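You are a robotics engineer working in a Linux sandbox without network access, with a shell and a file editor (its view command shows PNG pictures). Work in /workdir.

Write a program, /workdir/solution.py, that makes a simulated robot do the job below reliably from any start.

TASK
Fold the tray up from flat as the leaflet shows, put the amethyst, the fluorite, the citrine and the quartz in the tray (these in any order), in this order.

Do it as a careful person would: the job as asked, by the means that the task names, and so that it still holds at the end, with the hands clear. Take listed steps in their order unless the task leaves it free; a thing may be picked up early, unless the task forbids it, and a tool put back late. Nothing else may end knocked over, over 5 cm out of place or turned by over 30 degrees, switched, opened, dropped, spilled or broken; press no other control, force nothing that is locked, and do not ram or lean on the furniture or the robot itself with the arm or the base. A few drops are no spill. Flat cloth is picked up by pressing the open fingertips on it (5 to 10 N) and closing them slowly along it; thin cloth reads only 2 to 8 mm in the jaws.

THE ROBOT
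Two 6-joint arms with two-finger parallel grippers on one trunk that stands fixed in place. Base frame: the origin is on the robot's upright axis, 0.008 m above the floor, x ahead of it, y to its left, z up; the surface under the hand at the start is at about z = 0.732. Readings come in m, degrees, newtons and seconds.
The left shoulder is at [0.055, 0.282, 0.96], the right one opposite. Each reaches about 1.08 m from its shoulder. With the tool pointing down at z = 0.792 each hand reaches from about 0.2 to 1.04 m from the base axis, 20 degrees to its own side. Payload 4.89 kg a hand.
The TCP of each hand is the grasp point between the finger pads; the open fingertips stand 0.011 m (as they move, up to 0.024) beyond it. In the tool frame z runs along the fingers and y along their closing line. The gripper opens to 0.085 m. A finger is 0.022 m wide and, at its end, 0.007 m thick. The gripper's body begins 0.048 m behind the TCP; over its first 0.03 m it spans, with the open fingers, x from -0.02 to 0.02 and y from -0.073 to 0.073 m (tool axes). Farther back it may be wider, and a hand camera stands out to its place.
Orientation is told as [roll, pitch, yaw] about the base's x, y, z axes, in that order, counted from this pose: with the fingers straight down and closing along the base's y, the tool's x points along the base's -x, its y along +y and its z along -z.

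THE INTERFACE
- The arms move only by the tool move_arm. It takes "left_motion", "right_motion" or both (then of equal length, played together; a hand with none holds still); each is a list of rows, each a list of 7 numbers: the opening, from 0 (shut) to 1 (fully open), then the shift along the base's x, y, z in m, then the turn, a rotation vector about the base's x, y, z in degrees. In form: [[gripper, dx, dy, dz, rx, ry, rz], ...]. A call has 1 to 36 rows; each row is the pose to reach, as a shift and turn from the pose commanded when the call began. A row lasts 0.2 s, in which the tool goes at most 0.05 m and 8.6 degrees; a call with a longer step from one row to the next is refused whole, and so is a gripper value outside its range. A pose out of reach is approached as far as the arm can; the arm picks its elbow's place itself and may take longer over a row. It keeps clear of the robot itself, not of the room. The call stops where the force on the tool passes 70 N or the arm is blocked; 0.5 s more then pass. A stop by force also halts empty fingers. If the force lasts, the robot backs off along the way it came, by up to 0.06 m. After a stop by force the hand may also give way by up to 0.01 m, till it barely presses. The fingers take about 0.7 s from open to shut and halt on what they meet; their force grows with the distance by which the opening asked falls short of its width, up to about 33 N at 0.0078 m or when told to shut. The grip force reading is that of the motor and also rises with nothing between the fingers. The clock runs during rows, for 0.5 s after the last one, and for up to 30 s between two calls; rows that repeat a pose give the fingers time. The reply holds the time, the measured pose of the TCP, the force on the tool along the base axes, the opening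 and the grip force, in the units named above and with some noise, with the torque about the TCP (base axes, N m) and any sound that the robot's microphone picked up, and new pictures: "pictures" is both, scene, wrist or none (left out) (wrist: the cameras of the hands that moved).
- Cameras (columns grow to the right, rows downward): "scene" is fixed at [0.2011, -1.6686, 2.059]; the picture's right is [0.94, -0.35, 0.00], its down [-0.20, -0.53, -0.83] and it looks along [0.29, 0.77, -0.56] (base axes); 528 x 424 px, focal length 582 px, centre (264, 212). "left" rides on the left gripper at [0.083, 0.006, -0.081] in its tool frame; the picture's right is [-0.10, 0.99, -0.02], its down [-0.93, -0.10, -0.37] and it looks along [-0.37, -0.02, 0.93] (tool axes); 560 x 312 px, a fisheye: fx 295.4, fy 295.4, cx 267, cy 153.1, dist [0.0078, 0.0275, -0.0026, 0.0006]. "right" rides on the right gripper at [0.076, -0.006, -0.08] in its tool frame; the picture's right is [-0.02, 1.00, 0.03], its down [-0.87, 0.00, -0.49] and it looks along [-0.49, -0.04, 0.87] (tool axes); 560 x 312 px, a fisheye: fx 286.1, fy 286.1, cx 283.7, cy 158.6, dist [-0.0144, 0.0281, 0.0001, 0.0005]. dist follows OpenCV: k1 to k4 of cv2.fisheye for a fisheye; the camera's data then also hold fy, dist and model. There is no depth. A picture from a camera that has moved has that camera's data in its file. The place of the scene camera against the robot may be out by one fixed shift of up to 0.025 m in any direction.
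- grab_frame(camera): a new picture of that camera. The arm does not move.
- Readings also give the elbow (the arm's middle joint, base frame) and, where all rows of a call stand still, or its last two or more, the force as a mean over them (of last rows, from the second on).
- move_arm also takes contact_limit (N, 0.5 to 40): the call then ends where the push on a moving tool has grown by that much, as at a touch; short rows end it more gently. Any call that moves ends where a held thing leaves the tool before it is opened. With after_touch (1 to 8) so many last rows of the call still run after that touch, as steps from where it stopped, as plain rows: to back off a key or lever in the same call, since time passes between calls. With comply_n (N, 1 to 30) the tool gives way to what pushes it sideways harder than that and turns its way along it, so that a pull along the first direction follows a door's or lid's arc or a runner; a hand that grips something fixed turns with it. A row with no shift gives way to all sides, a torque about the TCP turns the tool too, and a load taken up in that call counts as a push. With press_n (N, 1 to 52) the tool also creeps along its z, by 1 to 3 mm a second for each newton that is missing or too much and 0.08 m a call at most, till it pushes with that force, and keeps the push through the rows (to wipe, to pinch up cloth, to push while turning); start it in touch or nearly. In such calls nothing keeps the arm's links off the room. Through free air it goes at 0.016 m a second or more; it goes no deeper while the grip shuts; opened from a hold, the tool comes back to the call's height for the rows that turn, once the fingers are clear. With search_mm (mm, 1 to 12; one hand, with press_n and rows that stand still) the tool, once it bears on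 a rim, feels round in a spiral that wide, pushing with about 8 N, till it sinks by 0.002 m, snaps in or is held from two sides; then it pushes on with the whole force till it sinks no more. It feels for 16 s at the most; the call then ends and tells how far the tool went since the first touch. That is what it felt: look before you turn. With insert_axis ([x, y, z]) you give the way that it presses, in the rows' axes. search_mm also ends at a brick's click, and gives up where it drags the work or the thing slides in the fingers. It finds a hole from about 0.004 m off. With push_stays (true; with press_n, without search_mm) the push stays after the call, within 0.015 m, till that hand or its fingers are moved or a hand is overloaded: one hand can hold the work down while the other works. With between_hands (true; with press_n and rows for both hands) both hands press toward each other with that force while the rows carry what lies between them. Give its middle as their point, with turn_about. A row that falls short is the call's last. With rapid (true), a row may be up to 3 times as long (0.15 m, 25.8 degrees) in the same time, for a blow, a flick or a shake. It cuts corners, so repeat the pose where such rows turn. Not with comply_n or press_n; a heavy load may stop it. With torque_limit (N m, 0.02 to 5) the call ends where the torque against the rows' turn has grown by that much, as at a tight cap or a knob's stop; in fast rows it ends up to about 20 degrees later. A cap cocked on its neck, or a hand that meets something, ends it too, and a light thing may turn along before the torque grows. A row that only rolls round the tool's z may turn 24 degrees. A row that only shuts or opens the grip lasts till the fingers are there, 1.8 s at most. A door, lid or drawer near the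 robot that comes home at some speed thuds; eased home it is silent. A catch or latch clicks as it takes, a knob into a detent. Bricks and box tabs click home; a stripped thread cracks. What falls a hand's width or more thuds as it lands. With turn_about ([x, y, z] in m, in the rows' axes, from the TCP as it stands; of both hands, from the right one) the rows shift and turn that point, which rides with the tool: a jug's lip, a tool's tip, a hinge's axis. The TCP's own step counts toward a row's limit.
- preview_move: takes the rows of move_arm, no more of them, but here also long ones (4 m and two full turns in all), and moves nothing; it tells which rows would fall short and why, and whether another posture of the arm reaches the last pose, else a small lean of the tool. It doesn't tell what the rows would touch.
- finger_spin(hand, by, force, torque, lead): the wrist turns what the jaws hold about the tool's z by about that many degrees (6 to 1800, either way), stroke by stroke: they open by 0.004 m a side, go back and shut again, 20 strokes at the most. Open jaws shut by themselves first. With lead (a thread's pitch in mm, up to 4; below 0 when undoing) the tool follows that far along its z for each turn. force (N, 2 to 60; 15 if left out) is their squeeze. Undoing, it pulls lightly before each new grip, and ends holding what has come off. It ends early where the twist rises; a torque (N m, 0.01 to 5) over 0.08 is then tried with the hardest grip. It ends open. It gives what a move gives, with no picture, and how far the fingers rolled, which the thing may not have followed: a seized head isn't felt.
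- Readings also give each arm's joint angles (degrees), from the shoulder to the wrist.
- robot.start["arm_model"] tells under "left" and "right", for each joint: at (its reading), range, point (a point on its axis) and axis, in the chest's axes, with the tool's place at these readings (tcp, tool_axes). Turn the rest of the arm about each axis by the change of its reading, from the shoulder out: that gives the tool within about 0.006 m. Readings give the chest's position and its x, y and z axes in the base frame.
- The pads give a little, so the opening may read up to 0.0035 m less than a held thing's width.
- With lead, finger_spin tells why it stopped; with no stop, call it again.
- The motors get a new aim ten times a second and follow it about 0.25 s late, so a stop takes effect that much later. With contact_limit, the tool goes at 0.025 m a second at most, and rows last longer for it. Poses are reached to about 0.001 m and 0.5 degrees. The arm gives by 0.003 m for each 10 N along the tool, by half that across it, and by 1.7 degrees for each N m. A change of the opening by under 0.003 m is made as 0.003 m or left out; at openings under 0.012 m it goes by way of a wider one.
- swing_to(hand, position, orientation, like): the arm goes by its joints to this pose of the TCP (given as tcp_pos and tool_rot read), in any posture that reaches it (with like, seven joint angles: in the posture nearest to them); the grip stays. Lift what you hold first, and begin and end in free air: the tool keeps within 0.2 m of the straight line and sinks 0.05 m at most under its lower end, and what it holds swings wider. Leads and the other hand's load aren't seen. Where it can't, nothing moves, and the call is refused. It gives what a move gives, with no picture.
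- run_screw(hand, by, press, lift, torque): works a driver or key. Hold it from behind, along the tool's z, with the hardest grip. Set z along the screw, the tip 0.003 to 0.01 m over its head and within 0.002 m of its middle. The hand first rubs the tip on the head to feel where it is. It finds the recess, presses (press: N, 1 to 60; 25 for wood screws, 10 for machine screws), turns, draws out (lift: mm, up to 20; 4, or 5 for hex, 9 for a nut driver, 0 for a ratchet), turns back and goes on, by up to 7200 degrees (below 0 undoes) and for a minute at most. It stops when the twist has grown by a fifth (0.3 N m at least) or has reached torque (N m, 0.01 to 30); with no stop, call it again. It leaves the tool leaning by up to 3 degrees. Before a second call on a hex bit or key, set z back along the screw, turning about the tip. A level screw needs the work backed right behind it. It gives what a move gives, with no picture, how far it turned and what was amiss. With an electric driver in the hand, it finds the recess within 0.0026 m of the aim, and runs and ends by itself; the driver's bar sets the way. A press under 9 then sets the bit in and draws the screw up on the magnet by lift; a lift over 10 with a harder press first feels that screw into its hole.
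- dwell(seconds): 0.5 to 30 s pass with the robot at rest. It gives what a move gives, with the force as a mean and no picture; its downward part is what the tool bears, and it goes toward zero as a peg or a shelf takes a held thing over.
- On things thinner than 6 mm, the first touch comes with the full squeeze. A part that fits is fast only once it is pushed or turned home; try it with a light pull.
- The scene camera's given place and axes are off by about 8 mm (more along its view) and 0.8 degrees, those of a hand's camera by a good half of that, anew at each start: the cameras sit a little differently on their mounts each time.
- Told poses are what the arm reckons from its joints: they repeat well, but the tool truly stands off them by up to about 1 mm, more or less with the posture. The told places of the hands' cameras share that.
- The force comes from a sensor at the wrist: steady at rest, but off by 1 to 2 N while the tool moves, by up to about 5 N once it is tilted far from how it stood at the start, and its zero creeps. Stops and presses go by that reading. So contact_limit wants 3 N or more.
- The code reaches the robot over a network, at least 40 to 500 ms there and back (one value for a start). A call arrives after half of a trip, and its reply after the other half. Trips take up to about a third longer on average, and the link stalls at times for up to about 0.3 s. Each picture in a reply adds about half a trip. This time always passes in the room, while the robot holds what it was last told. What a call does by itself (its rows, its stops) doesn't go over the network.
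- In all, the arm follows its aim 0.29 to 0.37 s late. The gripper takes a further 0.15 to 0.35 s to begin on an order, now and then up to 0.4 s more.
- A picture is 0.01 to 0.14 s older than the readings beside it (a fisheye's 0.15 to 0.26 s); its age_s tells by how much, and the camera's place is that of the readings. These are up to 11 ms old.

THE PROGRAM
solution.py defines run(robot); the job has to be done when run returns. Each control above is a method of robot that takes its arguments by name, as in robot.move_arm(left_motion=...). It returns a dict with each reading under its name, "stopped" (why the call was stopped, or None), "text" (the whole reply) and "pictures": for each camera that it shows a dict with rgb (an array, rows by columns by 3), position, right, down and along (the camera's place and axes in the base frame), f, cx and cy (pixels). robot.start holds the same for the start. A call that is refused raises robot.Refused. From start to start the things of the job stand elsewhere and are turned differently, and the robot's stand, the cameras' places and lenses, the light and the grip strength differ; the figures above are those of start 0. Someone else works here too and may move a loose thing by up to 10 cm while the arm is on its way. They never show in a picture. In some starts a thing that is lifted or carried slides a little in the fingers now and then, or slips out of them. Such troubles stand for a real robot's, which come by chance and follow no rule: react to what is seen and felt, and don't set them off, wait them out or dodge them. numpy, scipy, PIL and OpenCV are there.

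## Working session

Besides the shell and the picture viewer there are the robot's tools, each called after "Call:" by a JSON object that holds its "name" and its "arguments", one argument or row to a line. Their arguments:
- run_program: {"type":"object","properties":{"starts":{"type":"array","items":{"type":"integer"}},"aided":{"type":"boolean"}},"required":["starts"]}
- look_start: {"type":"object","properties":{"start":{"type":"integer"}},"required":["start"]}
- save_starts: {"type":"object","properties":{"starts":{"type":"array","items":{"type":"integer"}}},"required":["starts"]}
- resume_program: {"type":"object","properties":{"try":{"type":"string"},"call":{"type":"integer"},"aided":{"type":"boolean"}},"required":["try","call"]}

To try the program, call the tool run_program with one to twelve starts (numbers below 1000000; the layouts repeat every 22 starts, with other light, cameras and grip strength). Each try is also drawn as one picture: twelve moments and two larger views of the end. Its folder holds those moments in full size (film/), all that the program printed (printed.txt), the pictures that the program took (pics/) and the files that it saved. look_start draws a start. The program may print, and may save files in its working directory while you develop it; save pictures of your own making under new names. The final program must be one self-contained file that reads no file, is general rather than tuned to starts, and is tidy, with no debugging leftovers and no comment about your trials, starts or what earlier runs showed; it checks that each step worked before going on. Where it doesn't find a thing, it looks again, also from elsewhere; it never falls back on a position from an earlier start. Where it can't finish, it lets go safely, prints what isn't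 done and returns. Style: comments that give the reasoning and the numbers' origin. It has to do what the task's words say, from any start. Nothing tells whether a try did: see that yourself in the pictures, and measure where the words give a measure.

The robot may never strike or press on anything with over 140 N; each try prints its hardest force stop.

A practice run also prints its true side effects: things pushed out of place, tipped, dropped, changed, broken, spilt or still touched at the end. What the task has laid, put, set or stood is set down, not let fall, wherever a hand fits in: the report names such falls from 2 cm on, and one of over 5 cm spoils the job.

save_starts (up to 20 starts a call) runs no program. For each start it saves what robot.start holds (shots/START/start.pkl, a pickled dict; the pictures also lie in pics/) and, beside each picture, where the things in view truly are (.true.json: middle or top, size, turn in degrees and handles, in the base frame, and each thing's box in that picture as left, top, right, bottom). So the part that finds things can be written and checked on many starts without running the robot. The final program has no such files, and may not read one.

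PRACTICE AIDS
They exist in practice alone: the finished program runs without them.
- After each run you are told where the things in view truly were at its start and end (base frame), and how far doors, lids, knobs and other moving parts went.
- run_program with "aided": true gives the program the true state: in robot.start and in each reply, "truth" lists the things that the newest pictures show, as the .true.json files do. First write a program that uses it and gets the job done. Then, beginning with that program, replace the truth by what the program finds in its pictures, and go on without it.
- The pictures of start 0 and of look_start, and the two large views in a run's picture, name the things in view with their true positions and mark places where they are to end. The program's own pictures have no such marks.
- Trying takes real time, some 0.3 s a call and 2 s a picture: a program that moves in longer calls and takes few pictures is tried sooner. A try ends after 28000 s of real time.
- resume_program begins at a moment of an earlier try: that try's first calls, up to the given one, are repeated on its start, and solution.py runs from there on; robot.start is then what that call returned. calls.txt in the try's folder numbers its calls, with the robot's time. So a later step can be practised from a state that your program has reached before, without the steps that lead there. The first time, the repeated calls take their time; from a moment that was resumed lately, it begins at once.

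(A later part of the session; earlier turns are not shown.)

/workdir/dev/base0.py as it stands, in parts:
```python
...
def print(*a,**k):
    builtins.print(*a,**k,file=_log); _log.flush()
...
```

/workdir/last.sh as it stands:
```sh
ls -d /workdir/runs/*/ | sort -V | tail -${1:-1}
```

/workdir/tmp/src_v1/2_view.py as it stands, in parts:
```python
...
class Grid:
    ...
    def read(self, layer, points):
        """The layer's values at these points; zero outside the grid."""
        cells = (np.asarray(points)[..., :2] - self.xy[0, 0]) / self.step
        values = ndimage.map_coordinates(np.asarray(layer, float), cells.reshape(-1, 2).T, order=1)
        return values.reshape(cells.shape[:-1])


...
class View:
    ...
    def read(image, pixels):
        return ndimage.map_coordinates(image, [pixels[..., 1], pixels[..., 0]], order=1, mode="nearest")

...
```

Call:
{"name": "run_program", "arguments": {
  "starts": [26415],
  "aided": true
}}

```text
start 26415: the program ran to its end; ended at 819 s after 330 calls; force stops 0; side effects: none; picture: runs/052_start26415/film.png
truly, at the start (base frame, m): tray middle [0.681, -0.071, 0.75], turned -106.0 degrees; amethyst middle [0.829, 0.245, 0.772], turned -131.0 degrees; tray inside top [0.685, -0.072, 0.752], turned -106.0 degrees; fluorite middle [0.783, 0.346, 0.772], turned -93.0 degrees; citrine middle [0.785, -0.321, 0.77], turned 104.0 degrees; quartz middle [0.995, -0.296, 0.769], turned 109.0 degrees; tray right inner wall middle [0.632, -0.245, 0.75], turned to 0.0 degrees (shut 90.0, open 0.0); tray right wall top middle [0.639, -0.22, 0.75], turned to 0.0 degrees (shut 90.0, open 0.0); tray right outer wall middle [0.646, -0.193, 0.75], turned to 0.0 degrees (shut 90.0, open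 0.0); tray right front ear middle [0.557, -0.171, 0.75], turned to 0.0 degrees (shut 90.0, open 0.0); tray right back ear middle [0.734, -0.221, 0.75], turned to 0.0 degrees (shut 90.0, open 0.0); tray front wall middle [0.592, -0.045, 0.75], turned to 0.0 degrees (shut 90.0, open 0.0); tray back wall middle [0.771, -0.096, 0.75], turned to 0.0 degrees (shut 90.0, open 0.0); tray left inner wall middle [0.731, 0.104, 0.75], turned to 0.0 degrees (shut 90.0, open 0.0); tray left front ear middle [0.629, 0.08, 0.75], turned to 0.0 degrees (shut 90.0, open 0.0); tray left wall top middle [0.724, 0.078, 0.75], turned to 0.0 degrees (shut 90.0, open 0.0)
truly, at the end (base frame, m): tray middle [0.696, -0.03, 0.75], turned 84.0 degrees; amethyst middle [0.829, 0.245, 0.772], turned -131.0 degrees; tray inside top [0.692, -0.03, 0.752], turned 84.0 degrees; fluorite middle [0.783, 0.346, 0.772], turned -93.0 degrees; citrine middle [0.785, -0.321, 0.77], turned 104.0 degrees; quartz middle [0.995, -0.296, 0.769], turned 109.0 degrees; mounted finch middle [0.827, 0.552, 0.826], turned 133.0 degrees; tray left wall top middle [0.683, -0.163, 0.791], turned to 39.6 degrees (shut 90.0, open 0.0); tray left inner wall middle [0.685, -0.14, 0.802], turned to 71.7 degrees (shut 90.0, open 0.0)
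truly, parts that move: tray right inner wall turns from 90 (shut) to 0 (open) degrees: 0 at the start, 0 to 4.9 on the way, 1.3 at the end; tray right wall top turns from 90 (shut) to 0 (open) degrees: 0 at the start, 0 to 6.4 on the way, 1.3 at the end; tray right outer wall turns from 90 (shut) to 0 (open) degrees: 0 at the start, 0 to 75.2 on the way, 11.1 at the end; tray right front ear turns from 90 (shut) to 0 (open) degrees: 0 at the start, -23.7 to 167 on the way, 80.4 at the end; tray right back ear turns from 90 (shut) to 0 (open) degrees: 0 at the start, -22.5 to 165.5 on the way, 77 at the end; tray front wall turns from 90 (shut) to 0 (open) degrees: 0 at the start, 0 to 144.5 on the way, 86.6 at the end; tray back wall turns from 90 (shut) to 0 (open) degrees: 0 at the start, 0 to 144 on the way, 85.2 at the end; tray left inner wall turns from 90 (shut) to 0 (open) degrees: 0 at the start, 0 to 121.7 on the way, 71.7 at the end
Stopped: the tabs of an end wall don't go into their slots. Not done: folding the tray, putting in the amethyst, putting in the fluorite, putting in the citrine, putting in the quartz.
```

```bash
cd /workdir && d=$(./last.sh); grep -n "" $d/log.txt | awk '/square_walls/{f=1} f' | head -90 | cut -c1-220
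```

```text
59:#135 t371 square_walls  L-0,-0,-0/0/23 R-3,-0,24/0/25 | bw=86 fw=87
60:#137 t380 push (122,67,74) L-2,2,0/0/22 R-1,-1,24/0/24 | riw=5 row=75 rwt=6
61:#138 t383 push (209,67,53) L0,-0,-1/0/22 R-1,-1,24/0/25 | riw=1 row=35 rwt=1
62:#138 t383 lift_flap  L0,-0,-1/0/22 R-1,-1,24/0/25 | 
63:#141 t387 search_crease low~38 lwt~0 liw~0 L-0,-0,-1/0/22 R-1,-0,24/0/25 | 
64:#141 t387 fit_tray [0.97] err -0.3,-0.1,0.2;-0.5 bw~86 rbe~91 lbe~88 fw~75 low~36 lwt~0 rfe~91 lfe~86 L-0,-0,-1/0/22 R-1,-0,24/0/25 | 
65:#142 SNAP
66:#145 t395 fit_tray [0.91] err 0.3,0.8,0.2;-0.4 bw~86 rbe~89 lbe~90 fw~85 low~35 lwt~3 rfe~88 lfe~91 L0,-0,-0/0/22 R-0,-0,0/0/25 | 
67:#150 t408 fit_tray [0.94] err 0.5,0.3,-0.8;-0.5 bw~90 rbe~90 lbe~90 fw~79 low~35 lwt~3 rfe~88 lfe~97 L-7,1,39/0/22 R-1,-0,0/0/25 | bw=90 fw=91 rbe=83 rfe=85 row=17 tray=(618,-21,751,83,1)
68:#152 t417 push (-122,66,75) L-5,4,38/0/22 R-0,-2,0/0/25 | bw=92 lbe=89 liw=5 low=74 lwt=6 row=2 tray=(620,-21,753,83,2)
69:#153 t420 push (-209,66,53) L-3,1,38/0/22 R0,0,0/0/25 | liw=1 lwt=1
70:#153 t420 lift_flap  L-3,1,38/0/22 R0,0,0/0/25 | 
71:#156 t424 search_crease row~45 rwt~0 riw~0 L-3,-0,39/0/22 R-1,-0,0/0/25 | 
72:#156 t424 fit_tray [0.91] err 0.4,0.2,-1.8;0.2 bw~90 row~39 rwt~-5 rbe~89 lbe~90 fw~79 low~37 lwt~3 rfe~88 lfe~99 L-3,-0,39/0/22 R-1,-0,0/0/25 | 
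73:#158 t432 push (-106,-0,86) L-2,1,39/0/23 R-1,-2,0/0/25 | lfe=90 liw=4 low=87 lwt=5
74:#159 t436 push (-69,-0,65) L-1,-1,38/0/23 R-0,-2,2/0/25 | liw=11 low=91 lwt=59 row=0 tray=(621,-21,751,83,0)
75:#161 t451 push (-99,-1,58) L-1,-0,38/0/22 R-1,0,2/50/1 | liw=8 lwt=57 rbe=81
76:#162 t452 push (-95,-0,54) L-1,-0,38/0/22 R-0,-2,2/45/0 | lwt=63
77:#162 t452 tip_inner_wall  L-1,-0,38/0/22 R-0,-2,2/45/0 | 
78:#169    >> stopped in row 3 (right hand): the held thing left the tool; the commanded pose is now the measured one
79:#170    >> stopped in row 1 (right hand): the held thing left the tool; the commanded pose is now the measured one
80:#179 t482 tuck_inner_wall True L-1,-1,39/0/22 R-1,-0,0/35/0 | liw=66 low=52 lwt=40 rfe=83
81:#182 t490 press_home  L-0,-2,39/0/22 R-5,-2,18/0/21 | liw=79 low=50 lwt=45
82:#185 t494 fit_tray [0.76] err -0.5,0.8,-0.8;0.3 bw~90 row~53 rwt~57 riw~32 rbe~89 lbe~90 fw~80 low~38 lwt~2 rfe~88 lfe~99 L0,1,40/0/23 R-1,-0,0/0/24 | liw=66 lwt=40
83:#187 t500 push (-75,0,58) L1,1,40/0/22 R-2,-2,-0/76/1 | low=83
84:#187 t500 catch_flap  L1,1,40/0/22 R-2,-2,-0/76/1 | 
85:#198    >> stopped in row 3 (right hand): the held thing left the tool; the commanded pose is now the measured one
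86:#203 t529 tuck_inner_wall True L0,0,40/0/22 R-1,-0,0/35/0 | liw=71 low=52 rbe=79
87:#206 t537 press_home  L1,-1,39/0/22 R-5,-1,18/0/21 | liw=81 lwt=43
88:#209 t541 fit_tray [0.77] err 0.2,0.7,-0.8;-0.4 bw~90 row~54 rwt~57 riw~32 rbe~89 lbe~90 fw~80 low~40 lwt~2 rfe~85 lfe~98 L-1,1,39/0/22 R-1,-0,1/0/24 | liw=71 lwt=40
89:#211 t547 push (-76,-1,57) L-1,3,39/0/22 R-0,-3,-0/75/1 | low=84
90:#211 t547 catch_flap  L-1,3,39/0/22 R-0,-3,-0/75/1 | 
91:#219    >> stopped in row 3 (right hand): the held thing left the tool; the commanded pose is now the measured one
92:#227 t575 tuck_inner_wall True L-1,0,38/0/22 R-1,-0,-0/35/0 | low=52 rfe=81 tray=(623,-22,751,84,0)
93:#230 t582 press_home  L1,0,39/0/23 R-3,-2,18/0/21 | liw=81 lwt=43
94:#233 t587 fit_tray [0.77] err -0.7,0.2,-0.8;-0.3 bw~90 row~53 rwt~57 riw~32 rbe~89 lbe~90 fw~80 low~42 lwt~2 rfe~82 lfe~96 L0,1,40/0/22 R-1,-0,0/0/24 | liw=72 lwt=40
95:#235 t593 push (-75,0,57) L0,1,40/0/23 R-2,-2,0/76/0 | low=83
96:#235 t593 catch_flap  L0,1,40/0/23 R-2,-2,0/76/0 | 
97:#250 t623 tuck_inner_wall True L-0,0,40/0/22 R-1,-1,-0/35/0 | low=52
98:#253 t630 press_home  L1,-0,39/0/22 R-6,-1,18/0/21 | liw=81 lwt=43 rbe=77
99:#256 t635 fit_tray [0.75] err -0.6,1.1,-0.8;-0.2 bw~90 row~53 rwt~57 riw~32 rbe~89 lbe~90 fw~80 low~44 lwt~2 rfe~84 lfe~96 L-0,1,40/0/23 R-1,-0,1/0/23 | liw=72 lwt=40
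100:#260 t645 fit_tray [0.57] err -0.8,0.4,0.2;0.1 bw~86 row~53 rwt~58 riw~33 rbe~92 lbe~82 fw~79 low~54 lwt~10 rfe~89 lfe~88 L-0,-0,-0/0/22 R-1,-0,0/0/23 | bw=86 fw=87 lbe=87 lfe=88 row=10
101:#260 t645 search_tray  L-0,-0,-0/0/22 R-1,-0,0/0/23 | 
102:#260 t645 fit_tray [0.37] err 3.2,-25.8,0.2;4.1 bw~96 row~53 rwt~55 riw~31 rbe~89 lbe~80 fw~77 low~26 lwt~-1 rfe~83 lfe~95 L-0,-0,-0/0/22 R-1,-0,0/0/23 | 
103:#260 t645 search_tray  L-0,-0,-0/0/22 R-1,-0,0/0/23 | 
104:#260 t645 fit_tray [0.37] err -136.6,-217.0,0.2;-0.6 bw~91 row~54 rwt~57 riw~32 rbe~89 lbe~89 fw~80 low~46 lwt~4 rfe~84 lfe~96 L-0,-0,-0/0/22 R-1,-0,0/0/23 | 
105:#271 t666 fit_tray [0.65 0.64 0.65 0.74 0.53 0.61] err -0.5,0.4,0.2;-0.0 bw~86 row~53 rwt~55 riw~32 rbe~90 lbe~83 fw~86 low~31 lwt~6 rfe~90 lfe~80 L-1,1,0/0/22 R-1,-1,-0/0/23 | 
106:#271 t666 search_tray  L-1,1,0/0/22 R-1,-1,-0/0/23 | 
107:#271 t666 fit_tray [0.43 0.4  0.65 0.53 0.52 0.27] err 2.4,37.0,0.2;-0.1 bw~85 row~58 rwt~56 riw~31 rbe~86 lbe~94 fw~87 low~44 lwt~11 rfe~87 lfe~96 L-1,1,0/0/22 R-1,-1,-0/0/23 | 
108:#271 t666 search_tray  L-1,1,0/0/22 R-1,-1,-0/0/23 | 
109:#271 t666 fit_tray [ nan  nan  nan  nan  nan 0.66] err -152.3,-440.1,0.2;-0.8 bw~89 row~52 rwt~57 riw~32 rbe~89 lbe~90 fw~80 low~40 lwt~2 rfe~84 lfe~96 L-1,1,0/0/22 R-1,-1,-0/0/23 | 
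110:#271 t666 sort_out [(0.784, 0.342), (0.787, -0.327), (0.829, 0.24), (0.997, -0.3)] L-1,1,0/0/22 R-1,-1,-0/0/23 | 
111:#273 t680 fit_tray [0.14] err -146.8,-431.8,0.2;0.4 bw~83 row~50 rwt~55 riw~31 rbe~89 lbe~93 fw~74 low~40 lwt~1 rfe~79 lfe~97 L-0,-0,-0/0/23 R-1,-1,-0/0/23 | 
112:#273 t680 search_tray  L-0,-0,-0/0/23 R-1,-1,-0/0/23 | 
113:#273 t680 fit_tray [0.7] err -16.7,-262.9,0.2;-0.1 bw~94 row~46 rwt~57 riw~32 rbe~89 lbe~91 fw~72 low~26 lwt~1 rfe~84 lfe~115 L-0,-0,-0/0/23 R-1,-1,-0/0/23 | 
114:#273 t680 search_tray  L-0,-0,-0/0/23 R-1,-1,-0/0/23 | 
115:#273 t680 fit_tray [0.09] err -162.5,-164.7,0.2;-81.9 bw~89 row~52 rwt~57 riw~32 rbe~89 lbe~90 fw~85 low~40 lwt~2 rfe~84 lfe~96 L-0,-0,-0/0/23 R-1,-1,-0/0/23 | 
116:#275 t687 fit_tray [0.18] err -11.2,-266.1,0.2;-1.1 bw~92 row~41 rwt~57 riw~32 rbe~89 lbe~84 fw~72 low~17 lwt~-3 rfe~84 lfe~120 L-1,-0,0/0/22 R-1,-0,-0/0/23 | 
117:#275 t687 search_tray  L-1,-0,0/0/22 R-1,-0,-0/0/23 | 
118:#275 t687 fit_tray [0.41] err 4.1,-40.1,0.2;0.1 bw~96 row~60 rwt~58 riw~32 rbe~89 lbe~90 fw~76 low~23 lwt~-1 rfe~84 lfe~124 L-1,-0,0/0/22 R-1,-0,-0/0/23 | 
119:#275 t687 search_tray  L-1,-0,0/0/22 R-1,-0,-0/0/23 | 
120:#275 t687 fit_tray [0.51] err -155.8,-437.0,0.2;-1.0 bw~96 row~43 rwt~58 riw~35 rbe~89 lbe~91 fw~72 low~25 lwt~-2 rfe~84 lfe~115 L-1,-0,0/0/22 R-1,-0,-0/0/23 | 
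121:#286 t705 fit_tray [ nan 0.17 0.36 0.04 0.29 0.06] err -11.6,-269.3,0.2;2.3 bw~90 row~45 rwt~57 riw~32 rbe~89 lbe~85 fw~79 low~25 lwt~-1 rfe~84 lfe~110 L-0,1,0/0/23 R-1,-1,-0/0/23 | 
122:#286 t705 search_tray  L-0,1,0/0/23 R-1,-1,-0/0/23 | 
123:#286 t705 fit_tray [0.34 0.48 0.38 0.58 0.47 0.46] err -0.9,-9.9,0.2;0.3 bw~86 row~29 rwt~58 riw~35 rbe~95 lbe~103 fw~86 low~16 lwt~11 rfe~58 lfe~121 L-0,1,0/0/23 R-1,-1,-0/0/23 | 
124:#286 t705 search_tray  L-0,1,0/0/23 R-1,-1,-0/0/23 | 
125:#286 t705 fit_tray [ nan  nan  nan  nan  nan 0.53] err -152.2,-430.4,0.2;-0.9 bw~93 row~44 rwt~57 riw~32 rbe~86 lbe~91 fw~72 low~30 lwt~4 rfe~84 lfe~115 L-0,1,0/0/23 R-1,-1,-0/0/23 | 
126:#296 t724 fit_tray [ nan 0.19 0.19  nan 0.37 0.03] err -13.3,-269.7,0.2;2.5 bw~90 row~46 rwt~57 riw~32 rbe~89 lbe~83 fw~83 low~25 lwt~-1 rfe~84 lfe~114 L-1,1,-0/0/22 R-1,-1,0/0/23 | 
127:#296 t724 search_tray  L-1,1,-0/0/22 R-1,-1,0/0/23 | 
128:#296 t724 fit_tray [0.33 0.55 0.51 0.65 0.42 0.51] err -1.6,-13.5,0.2;0.0 bw~86 row~38 rwt~64 riw~39 rbe~98 lbe~108 fw~86 low~24 lwt~5 rfe~63 lfe~120 L-1,1,-0/0/22 R-1,-1,0/0/23 | 
129:#296 t724 search_tray  L-1,1,-0/0/22 R-1,-1,0/0/23 | 
130:#296 t724 fit_tray [ nan  nan  nan  nan  nan 0.58] err -151.3,-429.3,0.2;-0.8 bw~89 row~45 rwt~57 riw~32 rbe~89 lbe~91 fw~72 low~28 lwt~2 rfe~84 lfe~115 L-1,1,-0/0/22 R-1,-1,0/0/23 | 
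131:#306 t744 fit_tray [ nan 0.2  0.13  nan 0.32 0.02] err -22.8,-266.2,0.2;-1.3 bw~93 row~46 rwt~57 riw~32 rbe~89 lbe~85 fw~72 low~27 lwt~-4 rfe~84 lfe~115 L-1,1,0/0/22 R-1,-1,0/0/24 | 
132:#306 t744 search_tray  L-1,1,0/0/22 R-1,-1,0/0/24 | 
133:#306 t744 fit_tray [0.46 0.66 0.62 0.92 0.47 0.56] err -0.2,-2.9,0.2;0.1 bw~86 row~35 rwt~56 riw~32 rbe~93 lbe~99 fw~86 low~12 lwt~4 rfe~77 lfe~122 L-1,1,0/0/22 R-1,-1,0/0/24 | 
134:#306 t744 search_tray  L-1,1,0/0/22 R-1,-1,0/0/24 | 
135:#306 t744 fit_tray [ nan  nan  nan  nan 0.35 0.4 ] err -57.5,368.3,0.2;-0.5 bw~94 row~40 rwt~57 riw~32 rbe~89 lbe~99 fw~72 low~30 lwt~4 rfe~84 lfe~115 L-1,1,0/0/22 R-1,-1,0/0/24 | 
136:#306 t744 sort_out [(0.784, 0.342), (0.787, -0.321), (0.826, 0.24), (0.994, -0.291)] L-1,1,0/0/22 R-1,-1,0/0/24 | 
137:#308 t756 fit_tray [0.52] err -0.8,-1.7,0.2;0.2 bw~86 row~31 rwt~52 riw~29 rbe~93 lbe~101 fw~86 low~12 lwt~4 rfe~78 lfe~124 L-0,0,0/0/23 R-1,-0,0/0/23 | 
138:#308 t756 search_tray  L-0,0,0/0/23 R-1,-0,0/0/23 | 
139:#308 t756 fit_tray [0.52] err -1.6,-8.0,0.2;0.3 bw~86 row~33 rwt~55 riw~31 rbe~92 lbe~104 fw~86 low~17 lwt~6 rfe~63 lfe~122 L-0,0,0/0/23 R-1,-0,0/0/23 | 
140:#308 t756 search_tray  L-0,0,0/0/23 R-1,-0,0/0/23 | 
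141:#308 t756 fit_tray [0.28] err -34.6,-64.8,0.2;90.0 bw~86 row~35 rwt~56 riw~32 rbe~87 lbe~97 fw~93 low~12 lwt~4 rfe~84 lfe~122 L-0,0,0/0/23 R-1,-0,0/0/23 | 
142:#319 t776 fit_tray [0.82 0.58 0.83 0.82 0.72 0.55] err -0.5,0.6,0.2;0.1 bw~86 row~34 rwt~56 riw~39 rbe~90 lbe~89 fw~86 low~11 lwt~-0 rfe~89 lfe~125 L-0,1,0/0/23 R-1,-1,0/0/23 | 
143:#319 t776 search_tray  L-0,1,0/0/23 R-1,-1,0/0/23 | 
144:#319 t776 fit_tray [0.26 0.45 0.43 0.48 0.46 0.46] err -4.7,-32.9,0.2;0.2 bw~85 row~49 rwt~50 riw~25 rbe~87 lbe~84 fw~87 low~16 lwt~-0 rfe~85 lfe~122 L-0,1,0/0/23 R-1,-1,0/0/23 | 
145:#319 t776 search_tray  L-0,1,0/0/23 R-1,-1,0/0/23 | 
146:#319 t776 fit_tray [0.83 0.61 0.87 0.89 0.73 0.66] err -0.2,0.7,0.2;0.1 bw~86 row~52 rwt~45 riw~30 rbe~91 lbe~83 fw~86 low~11 lwt~1 rfe~88 lfe~117 L-0,1,0/0/23 R-1,-1,0/0/23 | 
147:#319 t776 sort_out [(0.787, -0.327), (0.787, 0.342), (0.835, 0.246), (1.0, -0.306)] L-0,1,0/0/23 R-1,-1,0/0/23 | 
148:#321 t789 fit_tray [0.79] err 0.2,0.5,0.2;0.2 bw~86 row~43 rwt~45 riw~34 rbe~88 lbe~81 fw~86 low~11 lwt~3 rfe~87 lfe~113 L-0,-0,0/0/22 R-1,-0,0/0/23 | 
```

```bash
cd /workdir; cat src/3_tray.py
```

```text
# ---------------------------------------------------------------- the tray's shape

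# The blank's pattern, measured from its middle: u runs along it and v across. It is scaled to
# the size that the cameras find.
CARD = 0.0028                      # thickness; the creases lie in its middle plane
WALL_V, WALL = 0.069, 0.048        # a long wall's crease, and the height of all walls
EAR_U, EAR_END = 0.100, 0.165      # an ear's crease and its end
END_U, TOP_U, INNER_U, FLAP_END = 0.103, 0.151, 0.1576, 0.204  # an end flap's creases and end
SLOT_U, SLOT_V = (0.0943, 0.0987), (0.0215, 0.0505)

Panel = namedtuple("Panel", "parent pivot axis outline cuts ridges")
Edges = namedtuple("Edges", "point along outward face panel")


def make_panels():
    """The blank's panels by name. Of an outline's sides, numbered by their last corner, `cuts`
    are free edges and `ridges` are creases that show from outside once they are folded."""
    def panel(parent, crease, outward, outline, cuts=(), ridges=(), su=1, sv=1):
        return Panel(parent, outward * crease + Z * CARD / 2, np.cross(outward, Z),
                     np.array([(su * u, sv * v, CARD) for u, v in outline]), cuts, ridges)

    def strip(u0, u1, half):
        return [(u0, half), (u1, half), (u1, -half), (u0, -half)]

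    rim = WALL_V + WALL
    wall = [(-EAR_U, WALL_V), (-EAR_U, rim), (EAR_U, rim), (EAR_U, WALL_V)]
    ear = [(EAR_U, 0.1145), (0.141, 0.112), (EAR_END, 0.0995), (EAR_END, 0.073), (EAR_U, 0.072)]
    inner = [(INNER_U, 0.066), (FLAP_END, 0.0635), (FLAP_END, -0.0635), (INNER_U, -0.066)]
    outer, top = strip(END_U, TOP_U, 0.070), strip(TOP_U, INNER_U, 0.066)
    panels = {"base": panel(None, 0, X, strip(-END_U, END_U, WALL_V))}
    for s in (1, -1):
        panels["wall", s] = panel("base", WALL_V, s * Y, wall, [2], [0], sv=s)
        panels["outer", s] = panel("base", END_U, s * X, outer, [1, 3], [0], su=s)
        panels["top", s] = panel(("outer", s), TOP_U, s * X, top, [], [0, 2], su=s)
        panels["inner", s] = panel(("top", s), INNER_U, s * X, inner, [1, 2, 3], su=s)
        for end in (1, -1):
            panels["ear", end, s] = panel(("wall", s), EAR_U, end * X, ear, [1, 2, 3], su=end, sv=s)
    return panels


def pattern_edges(spacing=0.004):
    """Points along the cuts and slots on the flat blank's upper face, and the ridges on its lower."""
    lines = [(name, p.outline[i - 1], p.outline[i], p.outline.mean(0), 1, face)
             for name, p in PANELS.items() for sides, face in ((p.cuts, Z), (p.ridges, -Z)) for i in sides]
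    for mirror in np.array([(1, 1, 1), (1, -1, 1), (-1, 1, 1), (-1, -1, 1)]):
        slot = mirror * [(SLOT_U[i], SLOT_V[j], CARD) for i, j in ((0, 0), (0, 1), (1, 1), (1, 0))]
        lines += [("base", slot[i - 1], slot[i], slot.mean(0), -1, Z) for i in range(4)]
    rows = []
    for name, a, b, middle, sense, face in lines:
        outward = np.cross(unit(b - a), Z)
        outward *= sense * np.sign(outward @ (a - middle))
        start = a if face[2] > 0 else a + CARD * (outward / 2 - Z)
        count = max(1, round(np.linalg.norm(b - a) / spacing))
        rows += [(start + (b - a) * (k + 0.5) / count, unit(b - a), outward, face, NAMES.index(name))
                 for k in range(count)]
    return Edges(*map(np.array, zip(*rows)))


PANELS = make_panels()
NAMES = list(PANELS)
CREASES = NAMES[1:]  # each named after the panel that it carries
PATTERN = pattern_edges()


class Tray:
    """Where the tray lies and how far each crease is folded. U points to the robot's left
    and V toward the robot; heights count from the table."""

    def __init__(self, z):
        self.middle = np.array([0.0, 0.0, z])
        self.yaw = 90.0
        self.scale = 1.0
        self.fold = dict.fromkeys(NAMES, 0.0)
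        self.locked = set()  # the creases that the tabs hold square

    @property
    def axes(self):
        return turn(Z, self.yaw)

    @property
    def U(self):
        return self.axes[:, 0]

    @property
    def V(self):
        return self.axes[:, 1]

    @property
    def finished(self):
        return self.locked == set(CREASES)

    @property
    def standing_wall(self):
        """The side (1 or -1) of a long wall that is steep enough to be pinched from above, or 0."""
        return next((side for side in (1, -1) if self.fold["wall", side] > 60), 0)

    def moved(self, middle, yaw):
        other = copy.copy(self)
        other.middle, other.yaw = np.array(middle), yaw
        return other

    def steps_to(self, goal):
        """The tray on its way to the goal, every 2 cm or 8 degrees."""
        shift, turned = goal.middle - self.middle, goal.yaw - self.yaw
        shares = np.linspace(0, 1, int(max(np.linalg.norm(shift) / 0.02, abs(turned) / 8)) + 2)
        return [self.moved(self.middle + t * shift, self.yaw + t * turned) for t in shares]

    def swap_ends(self):
        """After a half turn: the same tray, told so that U points to the left again."""
        self.yaw %= 180
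        opposite = {name: (name[0], *(-sign for sign in name[1:])) for name in CREASES}
        self.fold = {opposite.get(name, name): angle for name, angle in self.fold.items()}
        self.locked = {opposite[name] for name in self.locked}

    def at(self, u, v, z):
        return self.middle + self.axes @ (u, v, z) * self.scale

    def local(self, points):
        return (points - self.middle) @ self.axes / self.scale

    def loose(self):
        """The creases that have been bent but aren't locked, so that their angles have to be seen."""
        return [name for name in CREASES if name not in self.locked
                and max(self.fold[name], self.fold[PANELS[name].parent]) > 10]

    def lock(self, end):
        """The tabs hold this end square, and through its ears the long walls."""
        self.locked |= {name for name in CREASES if name[0] == "wall" or name[1] == end}
        self.fold.update(dict.fromkeys(self.locked, 90.0))

    def frames(self):
        """For each panel (R, t) such that a point p of the pattern lies at scale * R p + t."""
        frames = {None: (self.axes, self.middle)}
        for name, panel in PANELS.items():
            R, t = frames[panel.parent]
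            own = turn(panel.axis, self.fold[name])
            frames[name] = R @ own, t + self.scale * R @ (panel.pivot - own @ panel.pivot)
        return [np.array([frames[name][i] for name in NAMES]) for i in (0, 1)]

    def edges(self):
        R, t = (part[PATTERN.panel] for part in self.frames())
        point, along, outward, face = (np.einsum("nij,nj->ni", R, part) for part in PATTERN[:4])
        return Edges(self.scale * point + t, along, outward, face, PATTERN.panel)

    def outlines(self):
        return [self.scale * panel.outline @ R.T + t
                for panel, R, t in zip(PANELS.values(), *self.frames())]

    def gap(self, points):
        """How far these points lie from the tray, seen from above."""
        points, gaps = self.local(points)[..., :2], []
        for outline in self.outlines():
            corners = self.local(outline)[:, :2]
            gaps.append(np.linalg.norm(points - np.clip(points, corners.min(0), corners.max(0)), axis=-1))
        return np.min(gaps, 0)

    def silhouette(self, view):
        mask = np.zeros(view.light.shape, np.uint8)
        for outline in self.outlines():
            if np.all((outline - view.eye) @ view.axes[:, 2] > 0):
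                border = np.linspace(outline, np.roll(outline, -1, 0), 8, axis=1).reshape(-1, 3)
                cv2.fillPoly(mask, [view.project(border).round().astype(np.int32)], 1)
        return ndimage.binary_dilation(mask, iterations=2)

    def covered(self, points, eye):
        """Which of these points have a panel between them and the eye."""
        hidden = np.zeros(len(points), bool)
        for panel, R, t in zip(PANELS.values(), *self.frames()):
            a, b = ((q - t) @ R / self.scale - Z * CARD / 2 for q in (points, eye))
            share = a[:, 2] / (a[:, 2] - b[2] + 1e-12)
            hit = (a + (b - a) * share[:, None])[:, :2]
            corners = panel.outline[:, :2]
            hidden |= ((share > 0) & (share < 1)
                       & np.all((hit > corners.min(0) - 0.001) & (hit < corners.max(0) + 0.001), 1))
        return hidden

    def seen(self, view):
        """The edge points that the view should show: their numbers, pixels and outward normals.
        Either the pale face ends at such a point, or, seen from behind, the dark cut begins."""
        edges = self.edges()
        sight = unit(view.eye - edges.point)
        face_on = np.sum(sight * edges.face, 1) > 0
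        cut_on = (np.sum(sight * edges.outward, 1) > 0.5) & (PATTERN.face[:, 2] > 0)
        pixels, normals = view.across(edges.point, edges.along,
                                      np.where(face_on[:, None], edges.outward, -edges.face))
        lifted = edges.point + 0.002 * edges.outward + 0.001 * edges.face
        shown = (face_on | cut_on) & (view.read(view.clear, pixels) > 0.99)
        shown &= ~self.covered(lifted, view.eye)
        # While an ear still lies beside an end flap, only a slit parts the two.
        flat = np.where(PATTERN.point[:, 1] > 0, self.fold["wall", 1], self.fold["wall", -1]) < 60
        for end in (1, -1):
            shown &= ~(flat & (edges.panel == NAMES.index(("outer", end))))
        return np.flatnonzero(shown), pixels[shown], normals[shown]


# ---------------------------------------------------------------- finding the tray

def search_tray(tray, views, grid):
    """Slides the tray's outline, as it looks from above, over the views and puts the tray where
    most light falls off across it. Each edge is sought at its own height, to the nearest 16 mm."""
    edges = tray.edges()
    upright = edges.outward[:, 2] > 0.9
    shown = upright | (edges.face[:, 2] > 0.5)
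    outward = (np.where(upright[:, None], -edges.face, edges.outward) @ tray.axes)[shown]
    points = tray.local(edges.point)[shown] * tray.scale
    levels = np.round(points[:, 2] / 0.016)
    layers = [(light_slopes(views, grid, tray.middle[2] + points[use, 2].mean()), points[use], outward[use])
              for use in (levels == level for level in np.unique(levels))]
    best = -np.inf
    for yaw in tray.yaw + np.arange(-90, 90, 3):
        score = sum(outline_scores(slope, grid, points, outward, yaw) for slope, points, outward in layers)
        if score.max() > best:
            best, tray.yaw = score.max(), yaw
            tray.middle[:2] = grid.xy[np.unravel_index(score.argmax(), grid.shape)]


def search_crease(tray, view, name):
    """Sets a crease to the angle at which its panel's edges show best, or flat if they don't show
    along half their length. Under 15 degrees they couldn't be told from the edges beneath them."""
    def evidence(angle):
        tray.fold[name] = angle
        numbers, pixels, normals = tray.seen(view)
        own = np.isin(PATTERN.panel[numbers], panels)
        drops = np.max([view.drop(pixels[own] + s * normals[own], normals[own]) for s in (-2, 0, 2)], 0)
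        return np.sum(np.clip(drops, 0, 0.2) - 0.1)

    panels = [NAMES.index(name)] + [NAMES.index(("inner", name[1]))] * (name[0] == "outer")
    total, angle = max((evidence(angle), angle) for angle in np.arange(15, 106, 1.5))
    tray.fold[name] = angle if total > 0 else 0.0


def match_edges(tray, view, reach):
    """For each edge point in sight, the likeliest fall of light within `reach` (m) of it."""
    numbers, pixels, normals = tray.seen(view)
    distance = np.linalg.norm(tray.edges().point[numbers] - view.eye, axis=1)
    shares = np.linspace(-1, 1, 61)
    offsets = np.maximum(reach * view.picture["f"] / distance, 2)[:, None] * shares
    line = pixels[:, None] + offsets[..., None] * normals[:, None]
    inner, outer = (view.read(view.light, line + s * normals[:, None]) for s in (-1, 1))
    pick = np.argmax((inner - outer) * (1 - 0.2 * shares ** 4), 1)
    found = line[np.arange(len(pick)), pick]
    good = (np.abs(shares[pick]) < 0.8) & (view.drop(found, normals) > 0.07)
    return numbers, found, normals, good


def fit_tray(tray, views, reaches, folds=(), mounts=(), height=False):
    """Refines the tray's place, and these creases, on ever nearer edges. With `mounts` the cameras'
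    places and the blank's size are found too. Returns each view's share of edges found."""
    def state():
        return np.concatenate([tray.middle, [tray.yaw, tray.scale], [tray.fold[n] for n in folds], *mounts])

    def adopt(x):
        tray.middle, tray.yaw, tray.scale = x[:3].copy(), x[3], x[4]
        tray.fold.update(zip(folds, x[5:]))
        for mount, values in zip(mounts, x[5 + len(folds):].reshape(-1, 6)):
            mount[:] = values

    def misfit(change):
        adopt(first + change * spread)
        points = tray.edges().point
        gaps = np.concatenate([np.sum((view.project(points[numbers]) - found) * normals, 1)[good]
                               for view, (numbers, found, normals, good) in zip(views, matches)])
        return np.r_[np.sign(gaps) * np.sqrt(np.log1p(gaps ** 2)), 2 * change]  # strays count little

    # How far each unknown may be off. A hand camera's told place is about 3 mm and 0.3 degrees
    # off along each axis.
    spread = np.concatenate([[0.02, 0.02, 0.02 if height else 1e-6, 10, 0.03 if mounts else 1e-6],
                             [10] * len(folds), *[[0.003] * 3 + [0.005] * 3] * len(mounts)])
    first, change = state(), np.zeros(len(spread))
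    for reach in reaches:
        matches = [match_edges(tray, view, reach) for view in views]
        change = optimize.least_squares(misfit, change, method="lm", max_nfev=8 * (len(change) + 1)).x
        adopt(first + change * spread)
    found = [match_edges(tray, view, reaches[-1])[3] for view in views]
    return np.array([good.mean() if len(good) > 30 else np.nan for good in found])
```

```bash
cd /workdir && sed -n 470,670p src/6_job.py; grep -n "standing_wall\|\.fold\[" src/*.py
```

```text
    def misses_at(self, point):
        return sum(np.linalg.norm(point - miss) < 0.03 for miss in self.misses)

    def examine(self, hand, point):
        """Looks at a mineral from two sides, and from others after a miss. Returns its block or None."""
        bench, misses, views = self.bench, self.misses_at(point), []
        for yaw in (-55, 55) if misses % 2 else (-25, 25):
            for tilt in range(0, 45, 3):
                R = turn(np.cross(point - shoulder(hand), Z), tilt) @ turn(Z, yaw) @ TOOL_DOWN
                if spare_reach(hand, tip_at(point + 0.06 * Z, R)) > 0.015:
                    break
            bench.hop(hand, tip_at(point - R @ (0.02, 0, 0.11), R, 0.075))
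            views.append(self.rig.look(hand))
            views[-1].clear *= ~bench.tray.silhouette(views[-1])
        block = find_block(views, point)
        if misses >= 2 and self.located <= len(MINERALS):
            # By the count this is a mineral, so it may have toppled: the jaws go round it wide open.
            block = Block(point, 50 * misses, (JAW - 0.02) / BLOCK[1])
        if block:
            self.names[len(self.contents):] = [name_mineral(views[-1], block, self.missing)]
        return block

    def choose_grip(self, hand, block):
        """Best is upright, across the narrow side and clear of the neighbours. To reach far, the
        hand tilts about the closing line, which keeps both pads flat on the block."""
        options = []
        for quarter in range(4):
            yaw, width = wrap(block.yaw + 90 * quarter, 360), block.size * BLOCK[1 - quarter % 2]
            if abs(yaw) > 140:  # going there and on by the shorter way could wind the wrist up
                continue
            for tilt in sorted(range(-44, 45, 4), key=abs):
                R = turn(Z, yaw) @ turn(Y, tilt) @ TOOL_DOWN
                pose = tip_at(block.foot + Z * (0.003 + FINGER * abs(sin(tilt))), R, width)
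                if spare_reach(hand, raised(pose, 0.03)) > 0.012:
                    points = body(hand, pose._replace(width=min(width + 0.02, JAW)))
                    heights = points[:, 2] - block.foot[2]
                    gap = min(gaps[heights < top - 0.003].min(initial=0.01)
                              for gaps, top in self.bench.obstacles(points))
                    fits_tray = quarter % 2 == 0 and abs(tilt) <= 12
                    # In degrees of tilt: 30 for a second grip, 1.5 a mm too near, 5 a mm too low.
                    cost = (abs(tilt) + (yaw / 30) ** 2 + 30 * (not fits_tray)
                            - 1500 * gap - 5000 * min(heights.min() + 0.003, 0))
                    options.append((cost, Grip(pose, block.foot, fits_tray)))
                    break
        if not options:
            raise GiveUp("a mineral lies out of reach")
        return min(options, key=lambda option: option[0])[1]

    def holding(self, hand):
        return self.rig.aim[hand].width < SQUEEZED + 0.002 < self.rig.measured(hand).width

    def take(self, hand, pose):
        """Goes down with 10 mm to spare on each side, grips the block and lifts it a little.
        Tells whether it is still held as it was gripped."""
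        rig, wide = self.rig, pose._replace(width=min(pose.width + 0.02, JAW))
        self.bench.hop(hand, raised(wide, 0.06))
        if not rig.go(hand, [wide], speed=0.025, contact_limit=6):
            rig.go(hand, [pose._replace(width=w) for w in np.linspace(wide.width, SQUEEZED, 6)], rest=3)
        gripped = rig.measured(hand).width
        if self.holding(hand):
            rig.go(hand, [raised(rig.aim[hand], LIFT)], speed=0.04, rest=1, laden=True)
        return self.holding(hand) and abs(rig.measured(hand).width - gripped) < 0.003

    def carry(self, hand, goal, height):
        """Carries the block to this height over its goal and lowers it by touch. Tells whether it
        stands: it may have slid down 20 mm in the fingers, but an earlier touch is a wall or a mineral."""
        rig, way = self.rig, self.bench.arch(hand, raised(goal, height), laden=True)
        if rig.go(hand, way, speed=0.15, rest=1, laden=True) or not self.holding(hand):
            return False
        if not rig.go(hand, [raised(goal, 0.006)], speed=0.025, contact_limit=4, laden=True):
            rig.go(hand, [raised(goal, -0.004)], speed=0.008, contact_limit=3, laden=True)
        return self.holding(hand) and rig.measured(hand).p[2] < goal.p[2] + 0.025

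    def let_go(self, hand, standing):
        """Lowers what doesn't stand yet, so that it can't fall. Then opens just enough to be free,
        as the tray's walls are near, and goes straight up."""
        rig = self.rig
        if self.holding(hand) and not standing:
            rig.go(hand, [raised(rig.aim[hand], self.bench.table.z - rig.tip(hand)[2])],
                   speed=0.015, contact_limit=3, laden=True)
        width = max(rig.aim[hand].width, rig.measured(hand).width + 0.008)
        rig.go(hand, [rig.aim[hand]._replace(width=min(width, JAW))], rest=3)
        rig.go(hand, [within_reach(hand, raised(rig.aim[hand], 0.05), 0.005)], speed=0.06)
        self.bench.rise(hand)

    def free_spot(self, hands, near, route):
        """The nearest place with room for an open hand round it, in easy reach of these hands and
        clear of the work on the tray."""
        table = self.bench.table
        spots = table.grid.at(table.z)[::4, ::4].reshape(-1, 3)
        wanted = [table.room_at(spots) - 0.13,
                  work_gap(route, spots) - 0.085 if route else self.bench.tray.gap(spots) - 0.1]
        wanted += [np.linalg.norm(spots - mineral, axis=1) - 0.115 for mineral in table.minerals]
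        # Upright, a hand reaches 0.92 m from its shoulder.
        needed = [0.88 - np.linalg.norm((spots - shoulder(hand))[:, :2], axis=1) for hand in hands]
        needed.append(table.grid.read(table.margin, spots) - 0.04)
        shortfall = -np.minimum(wanted, 0).sum(0) - 5 * np.minimum(needed, 0).sum(0)
        return spots[np.argmin(np.linalg.norm(spots - near, axis=1) + 20 * shortfall)]

    def free_place(self, mineral):
        """Where in the tray this mineral goes: to its own end and the back row first. Blocks need
        50 mm between their middles across the tray, and 66 along it with a finger between them."""
        def merit(place):
            room = min([1] + [np.max(np.abs(other - place) / (0.066, 0.05)) for other in self.contents])
            return room + 2 * place[0] * np.sign(self.bench.tray.local(mineral)[0]) - 0.2 * place[1]

        return self.bench.tray.at(*max(PLACES, key=merit), CARD)

    def move(self, mineral, place=None, route=None):
        """Moves a mineral to this place in the tray, or else out of the route's way. If it can't be
        gripped so that the fingers fit in, or only the other hand reaches the place, it is first set
        down where it can be taken anew. Tells whether all went as expected."""
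        bench, table = self.bench, self.bench.table
        placers = [hand for hand in HANDS if route or reaches(hand, place)]
        hand = bench.free_hand(mineral, [hand for hand in placers if reaches(hand, mineral)] or HANDS)
        block = self.examine(hand, mineral)
        if not block:
            return False
        table.minerals = [other for other in table.minerals if other is not mineral]
        grip = self.choose_grip(hand, block)
        goal = None if route else setting_down(grip, place, bench.tray.yaw - 90)
        direct = goal and grip.fits_tray and spare_reach(hand, raised(goal, OVER_WALL)) > 0.004
        taken = self.take(hand, grip.pose)
        placed, aside = taken and direct and self.carry(hand, goal, OVER_WALL), False
        if taken and not placed and self.holding(hand):
            spot = self.free_spot([hand] if hand in placers else HANDS, mineral, route)
            aside = self.carry(hand, setting_down(grip, spot, 0), LIFT)
            table.minerals.append(spot)
        self.let_go(hand, placed or aside)
        return placed if direct else aside

    def clear_the_way(self):
        """Plans where to fold, and sets aside the minerals that lie there or on the way."""
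        bench = self.bench
        bench.find_tray()
        for attempt in range(8):
            route = plan_route(bench.tray, bench.table)
            blocking = [mineral for mineral in bench.table.minerals if in_the_way(route, mineral)]
            if not blocking:
                return route
            for mineral in blocking:
                if not self.move(mineral, route=route):
                    self.misses.append(mineral)
                    break
            bench.look_round(attempt)
        raise GiveUp("there is no room to fold the tray")

    def fill(self):
        """The left hand's minerals, then the right one's, the nearest first; whatever has given
        trouble waits till last. What counts as done is what the camera then sees in the tray."""
        def order(point):
            return self.misses_at(point), point[1] < 0, bench.tray.gap(point)

        bench, as_expected = self.bench, True
        for attempt in range(24):
            view = bench.find_tray()
            self.contents = minerals_in(bench.tray, view)
            bench.park_tray(FILL_INSIDE + 0.035 if self.missing else np.inf)
            if not self.missing:
                return
            if not as_expected or self.located < len(MINERALS):
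                bench.look_round(attempt)
            as_expected = False
            if bench.table.minerals:
                mineral = min(bench.table.minerals, key=order)
                as_expected = self.move(mineral, self.free_place(mineral))
                if not as_expected:
                    self.misses.append(mineral)
        raise GiveUp("not all minerals could be found and carried")


# ---------------------------------------------------------------- the job

def run(robot):
    bench = Bench(robot)
    mover = Mover(bench)
    try:
        bench.calibrate()
        *_, squared, site = mover.clear_the_way()
        bench.settle_tray(squared, within=0.025)
        bench.settle_tray(site)
        Folder(bench, site).fold()
        mover.fill()
    except (GiveUp, robot.Refused) as reason:
        steps = ["putting in the " + name for name in mover.missing]
        if not bench.tray.finished:
            steps.insert(0, "folding the tray")
        print("Stopped: %s. Not done: %s." % (reason, ", ".join(steps)))
        with suppress(GiveUp, robot.Refused):  # nothing is left in a hand or hanging over the edge
            for hand in filter(mover.holding, HANDS):
                mover.let_go(hand, standing=False)
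            if bench.table:
                bench.park_tray()
    with suppress(GiveUp, robot.Refused):
        bench.withdraw()
src/3_tray.py:95:    def standing_wall(self):
src/3_tray.py:97:        return next((side for side in (1, -1) if self.fold["wall", side] > 60), 0)
src/3_tray.py:126:                and max(self.fold[name], self.fold[PANELS[name].parent]) > 10]
src/3_tray.py:138:            own = turn(panel.axis, self.fold[name])
src/3_tray.py:192:        flat = np.where(PATTERN.point[:, 1] > 0, self.fold["wall", 1], self.fold["wall", -1]) < 60
src/3_tray.py:223:        tray.fold[name] = angle
src/3_tray.py:231:    tray.fold[name] = angle if total > 0 else 0.0
src/3_tray.py:252:        return np.concatenate([tray.middle, [tray.yaw, tray.scale], [tray.fold[n] for n in folds], *mounts])
src/6_job.py:179:        rig, tray, side = self.rig, self.tray, self.tray.standing_wall
src/6_job.py:181:        out, up = behind(tray.fold["wall", side], 0.022, 0)
src/6_job.py:182:        R = (turn(tray.U, side * (tray.fold["wall", side] - 90))
src/6_job.py:210:            if tray.standing_wall:
src/6_job.py:270:            if self.tray.fold[name] >= ENOUGH[name[0]]:
src/6_job.py:296:        walls_up = self.tray.fold["wall", 1] >= ENOUGH["wall"]
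src/6_job.py:339:            if self.tray.standing_wall == -1:
```

```bash
cd /workdir && for d in runs/04[3-7]_* runs/036_* runs/052_*; do [ -f $d/log.txt ] || continue; echo "$(basename $d): $(python3 - $d/log.txt <<'P'
import sys,re
L=open(sys.argv[1]).read().split('\n'); out=[]
for i,l in enumerate(L):
    m=re.search(r'search_crease (\w+)~(-?\d+)',l)
    if m and i+1<len(L):
        k=re.search(r' '+m[1]+r'~(-?\d+)',L[i+1]); out.append(f"{m[1]}:{m[2]}>{k[1] if k else '?'}")
fw=[int(x) for l in L for x in re.findall(r'fit_tray.* fw~(\d+)',l)]
print(' '.join(out),'| fw min',min(fw) if fw else None)
P
)"; done
```

```text
043_start115: fw:87>85 fw:90>85 lfe:86>87 lbe:86>88 rfe:86>88 rbe:86>87 row:36>35 low:36>36 | fw min 78
043_start118: fw:88>86 fw:88>85 lfe:86>88 lbe:87>87 rfe:86>88 rbe:88>87 row:36>36 low:38>35 | fw min 78
043_start119: fw:90>85 fw:88>85 rfe:88>89 rbe:87>89 lfe:86>88 lbe:90>89 low:39>37 row:38>37 | fw min 77
043_start120: fw:88>86 fw:88>86 lfe:88>87 lbe:86>87 rfe:92>91 rbe:87>88 row:36>36 low:38>36 | fw min 77
043_start121: fw:90>86 fw:87>86 rfe:90>87 rbe:86>88 lfe:87>87 lbe:88>87 low:36>35 row:38>35 | fw min 78
043_start124: fw:87>85 fw:90>85 rfe:88>89 rbe:88>89 lfe:86>88 lbe:90>87 low:36>35 row:38>36 | fw min 77
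043_start125: fw:90>85 fw:86>86 rfe:93>88 rbe:87>87 lfe:87>90 lbe:88>88 low:38>36 row:38>36 | fw min 76
043_start126: fw:90>86 fw:86>86 rfe:87>89 rbe:90>89 lfe:87>89 lbe:92>90 low:36>36 row:38>36 | fw min 76
044_start120: fw:92>86 fw:88>86 lfe:86>88 lbe:86>88 rfe:86>88 rbe:87>88 row:36>36 low:36>35 | fw min 77
044_start127: fw:90>86 fw:87>85 rfe:90>87 rbe:87>87 lfe:84>88 lbe:88>87 low:38>35 row:38>36 | fw min 76
045_start110: fw:86>86 fw:86>85 lfe:86>87 lbe:86>87 rfe:86>88 rbe:88>88 row:36>34 low:36>36 | fw min 77
045_start111: fw:90>78 fw:84>84 lfe:86>88 lbe:88>88 rfe:86>89 rbe:88>87 row:38>37 low:36>36 | fw min 78
045_start114: fw:90>85 fw:87>85 rfe:87>88 rbe:86>87 lfe:84>87 lbe:88>87 low:38>36 row:34>36 | fw min 77
045_start128: fw:87>85 fw:87>85 lfe:86>87 lbe:87>87 rfe:86>87 rbe:87>87 row:36>36 low:36>36 | fw min 78
045_start129: fw:87>85 fw:87>85 lfe:84>87 lbe:87>87 rfe:88>88 rbe:87>87 row:36>36 low:38>36 | fw min 77
045_start130: fw:86>86 fw:87>85 rfe:87>89 rbe:87>88 lfe:86>88 lbe:90>88 low:38>36 row:38>35 | fw min 77
045_start131: fw:88>86 fw:90>86 lfe:87>89 lbe:87>89 rfe:87>90 rbe:90>89 row:36>36 low:38>37 | fw min 78
046_start129:  | fw min None
047_start125: fw:86>85 fw:86>85 rfe:92>88 rbe:88>87 lfe:86>89 lbe:88>87 low:36>36 row:38>36 | fw min 76
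036_start113: fw:87>85 fw:86>85 lfe:90>87 lbe:86>88 rfe:92>89 rbe:88>87 row:39>38 low:39>38 | fw min 77
036_start114: fw:88>86 fw:86>86 rfe:87>88 rbe:87>88 lfe:86>88 lbe:88>87 low:39>38 row:39>38 | fw min 77
036_start116: fw:87>86 fw:88>86 lfe:92>88 lbe:87>88 rfe:86>88 rbe:88>87 row:39>38 low:39>36 | fw min 82
036_start117: fw:90>86 fw:88>86 lfe:86>87 lbe:87>88 rfe:87>89 rbe:88>88 row:39>38 low:15>2 low:15>3 low:15>3 low:42>38 | fw min 76
036_start122: fw:87>85 fw:90>86 rfe:87>88 rbe:87>88 lfe:88>89 lbe:88>87 low:38>38 row:39>38 | fw min 78
036_start123: fw:88>86 fw:88>85 rfe:87>88 rbe:87>88 lfe:84>88 lbe:88>87 low:39>38 row:39>38 | fw min 77
052_start26415: fw:87>85 fw:88>85 rfe:88>88 rbe:87>89 lfe:86>88 lbe:88>89 low:38>36 row:45>39 | fw min 72
```

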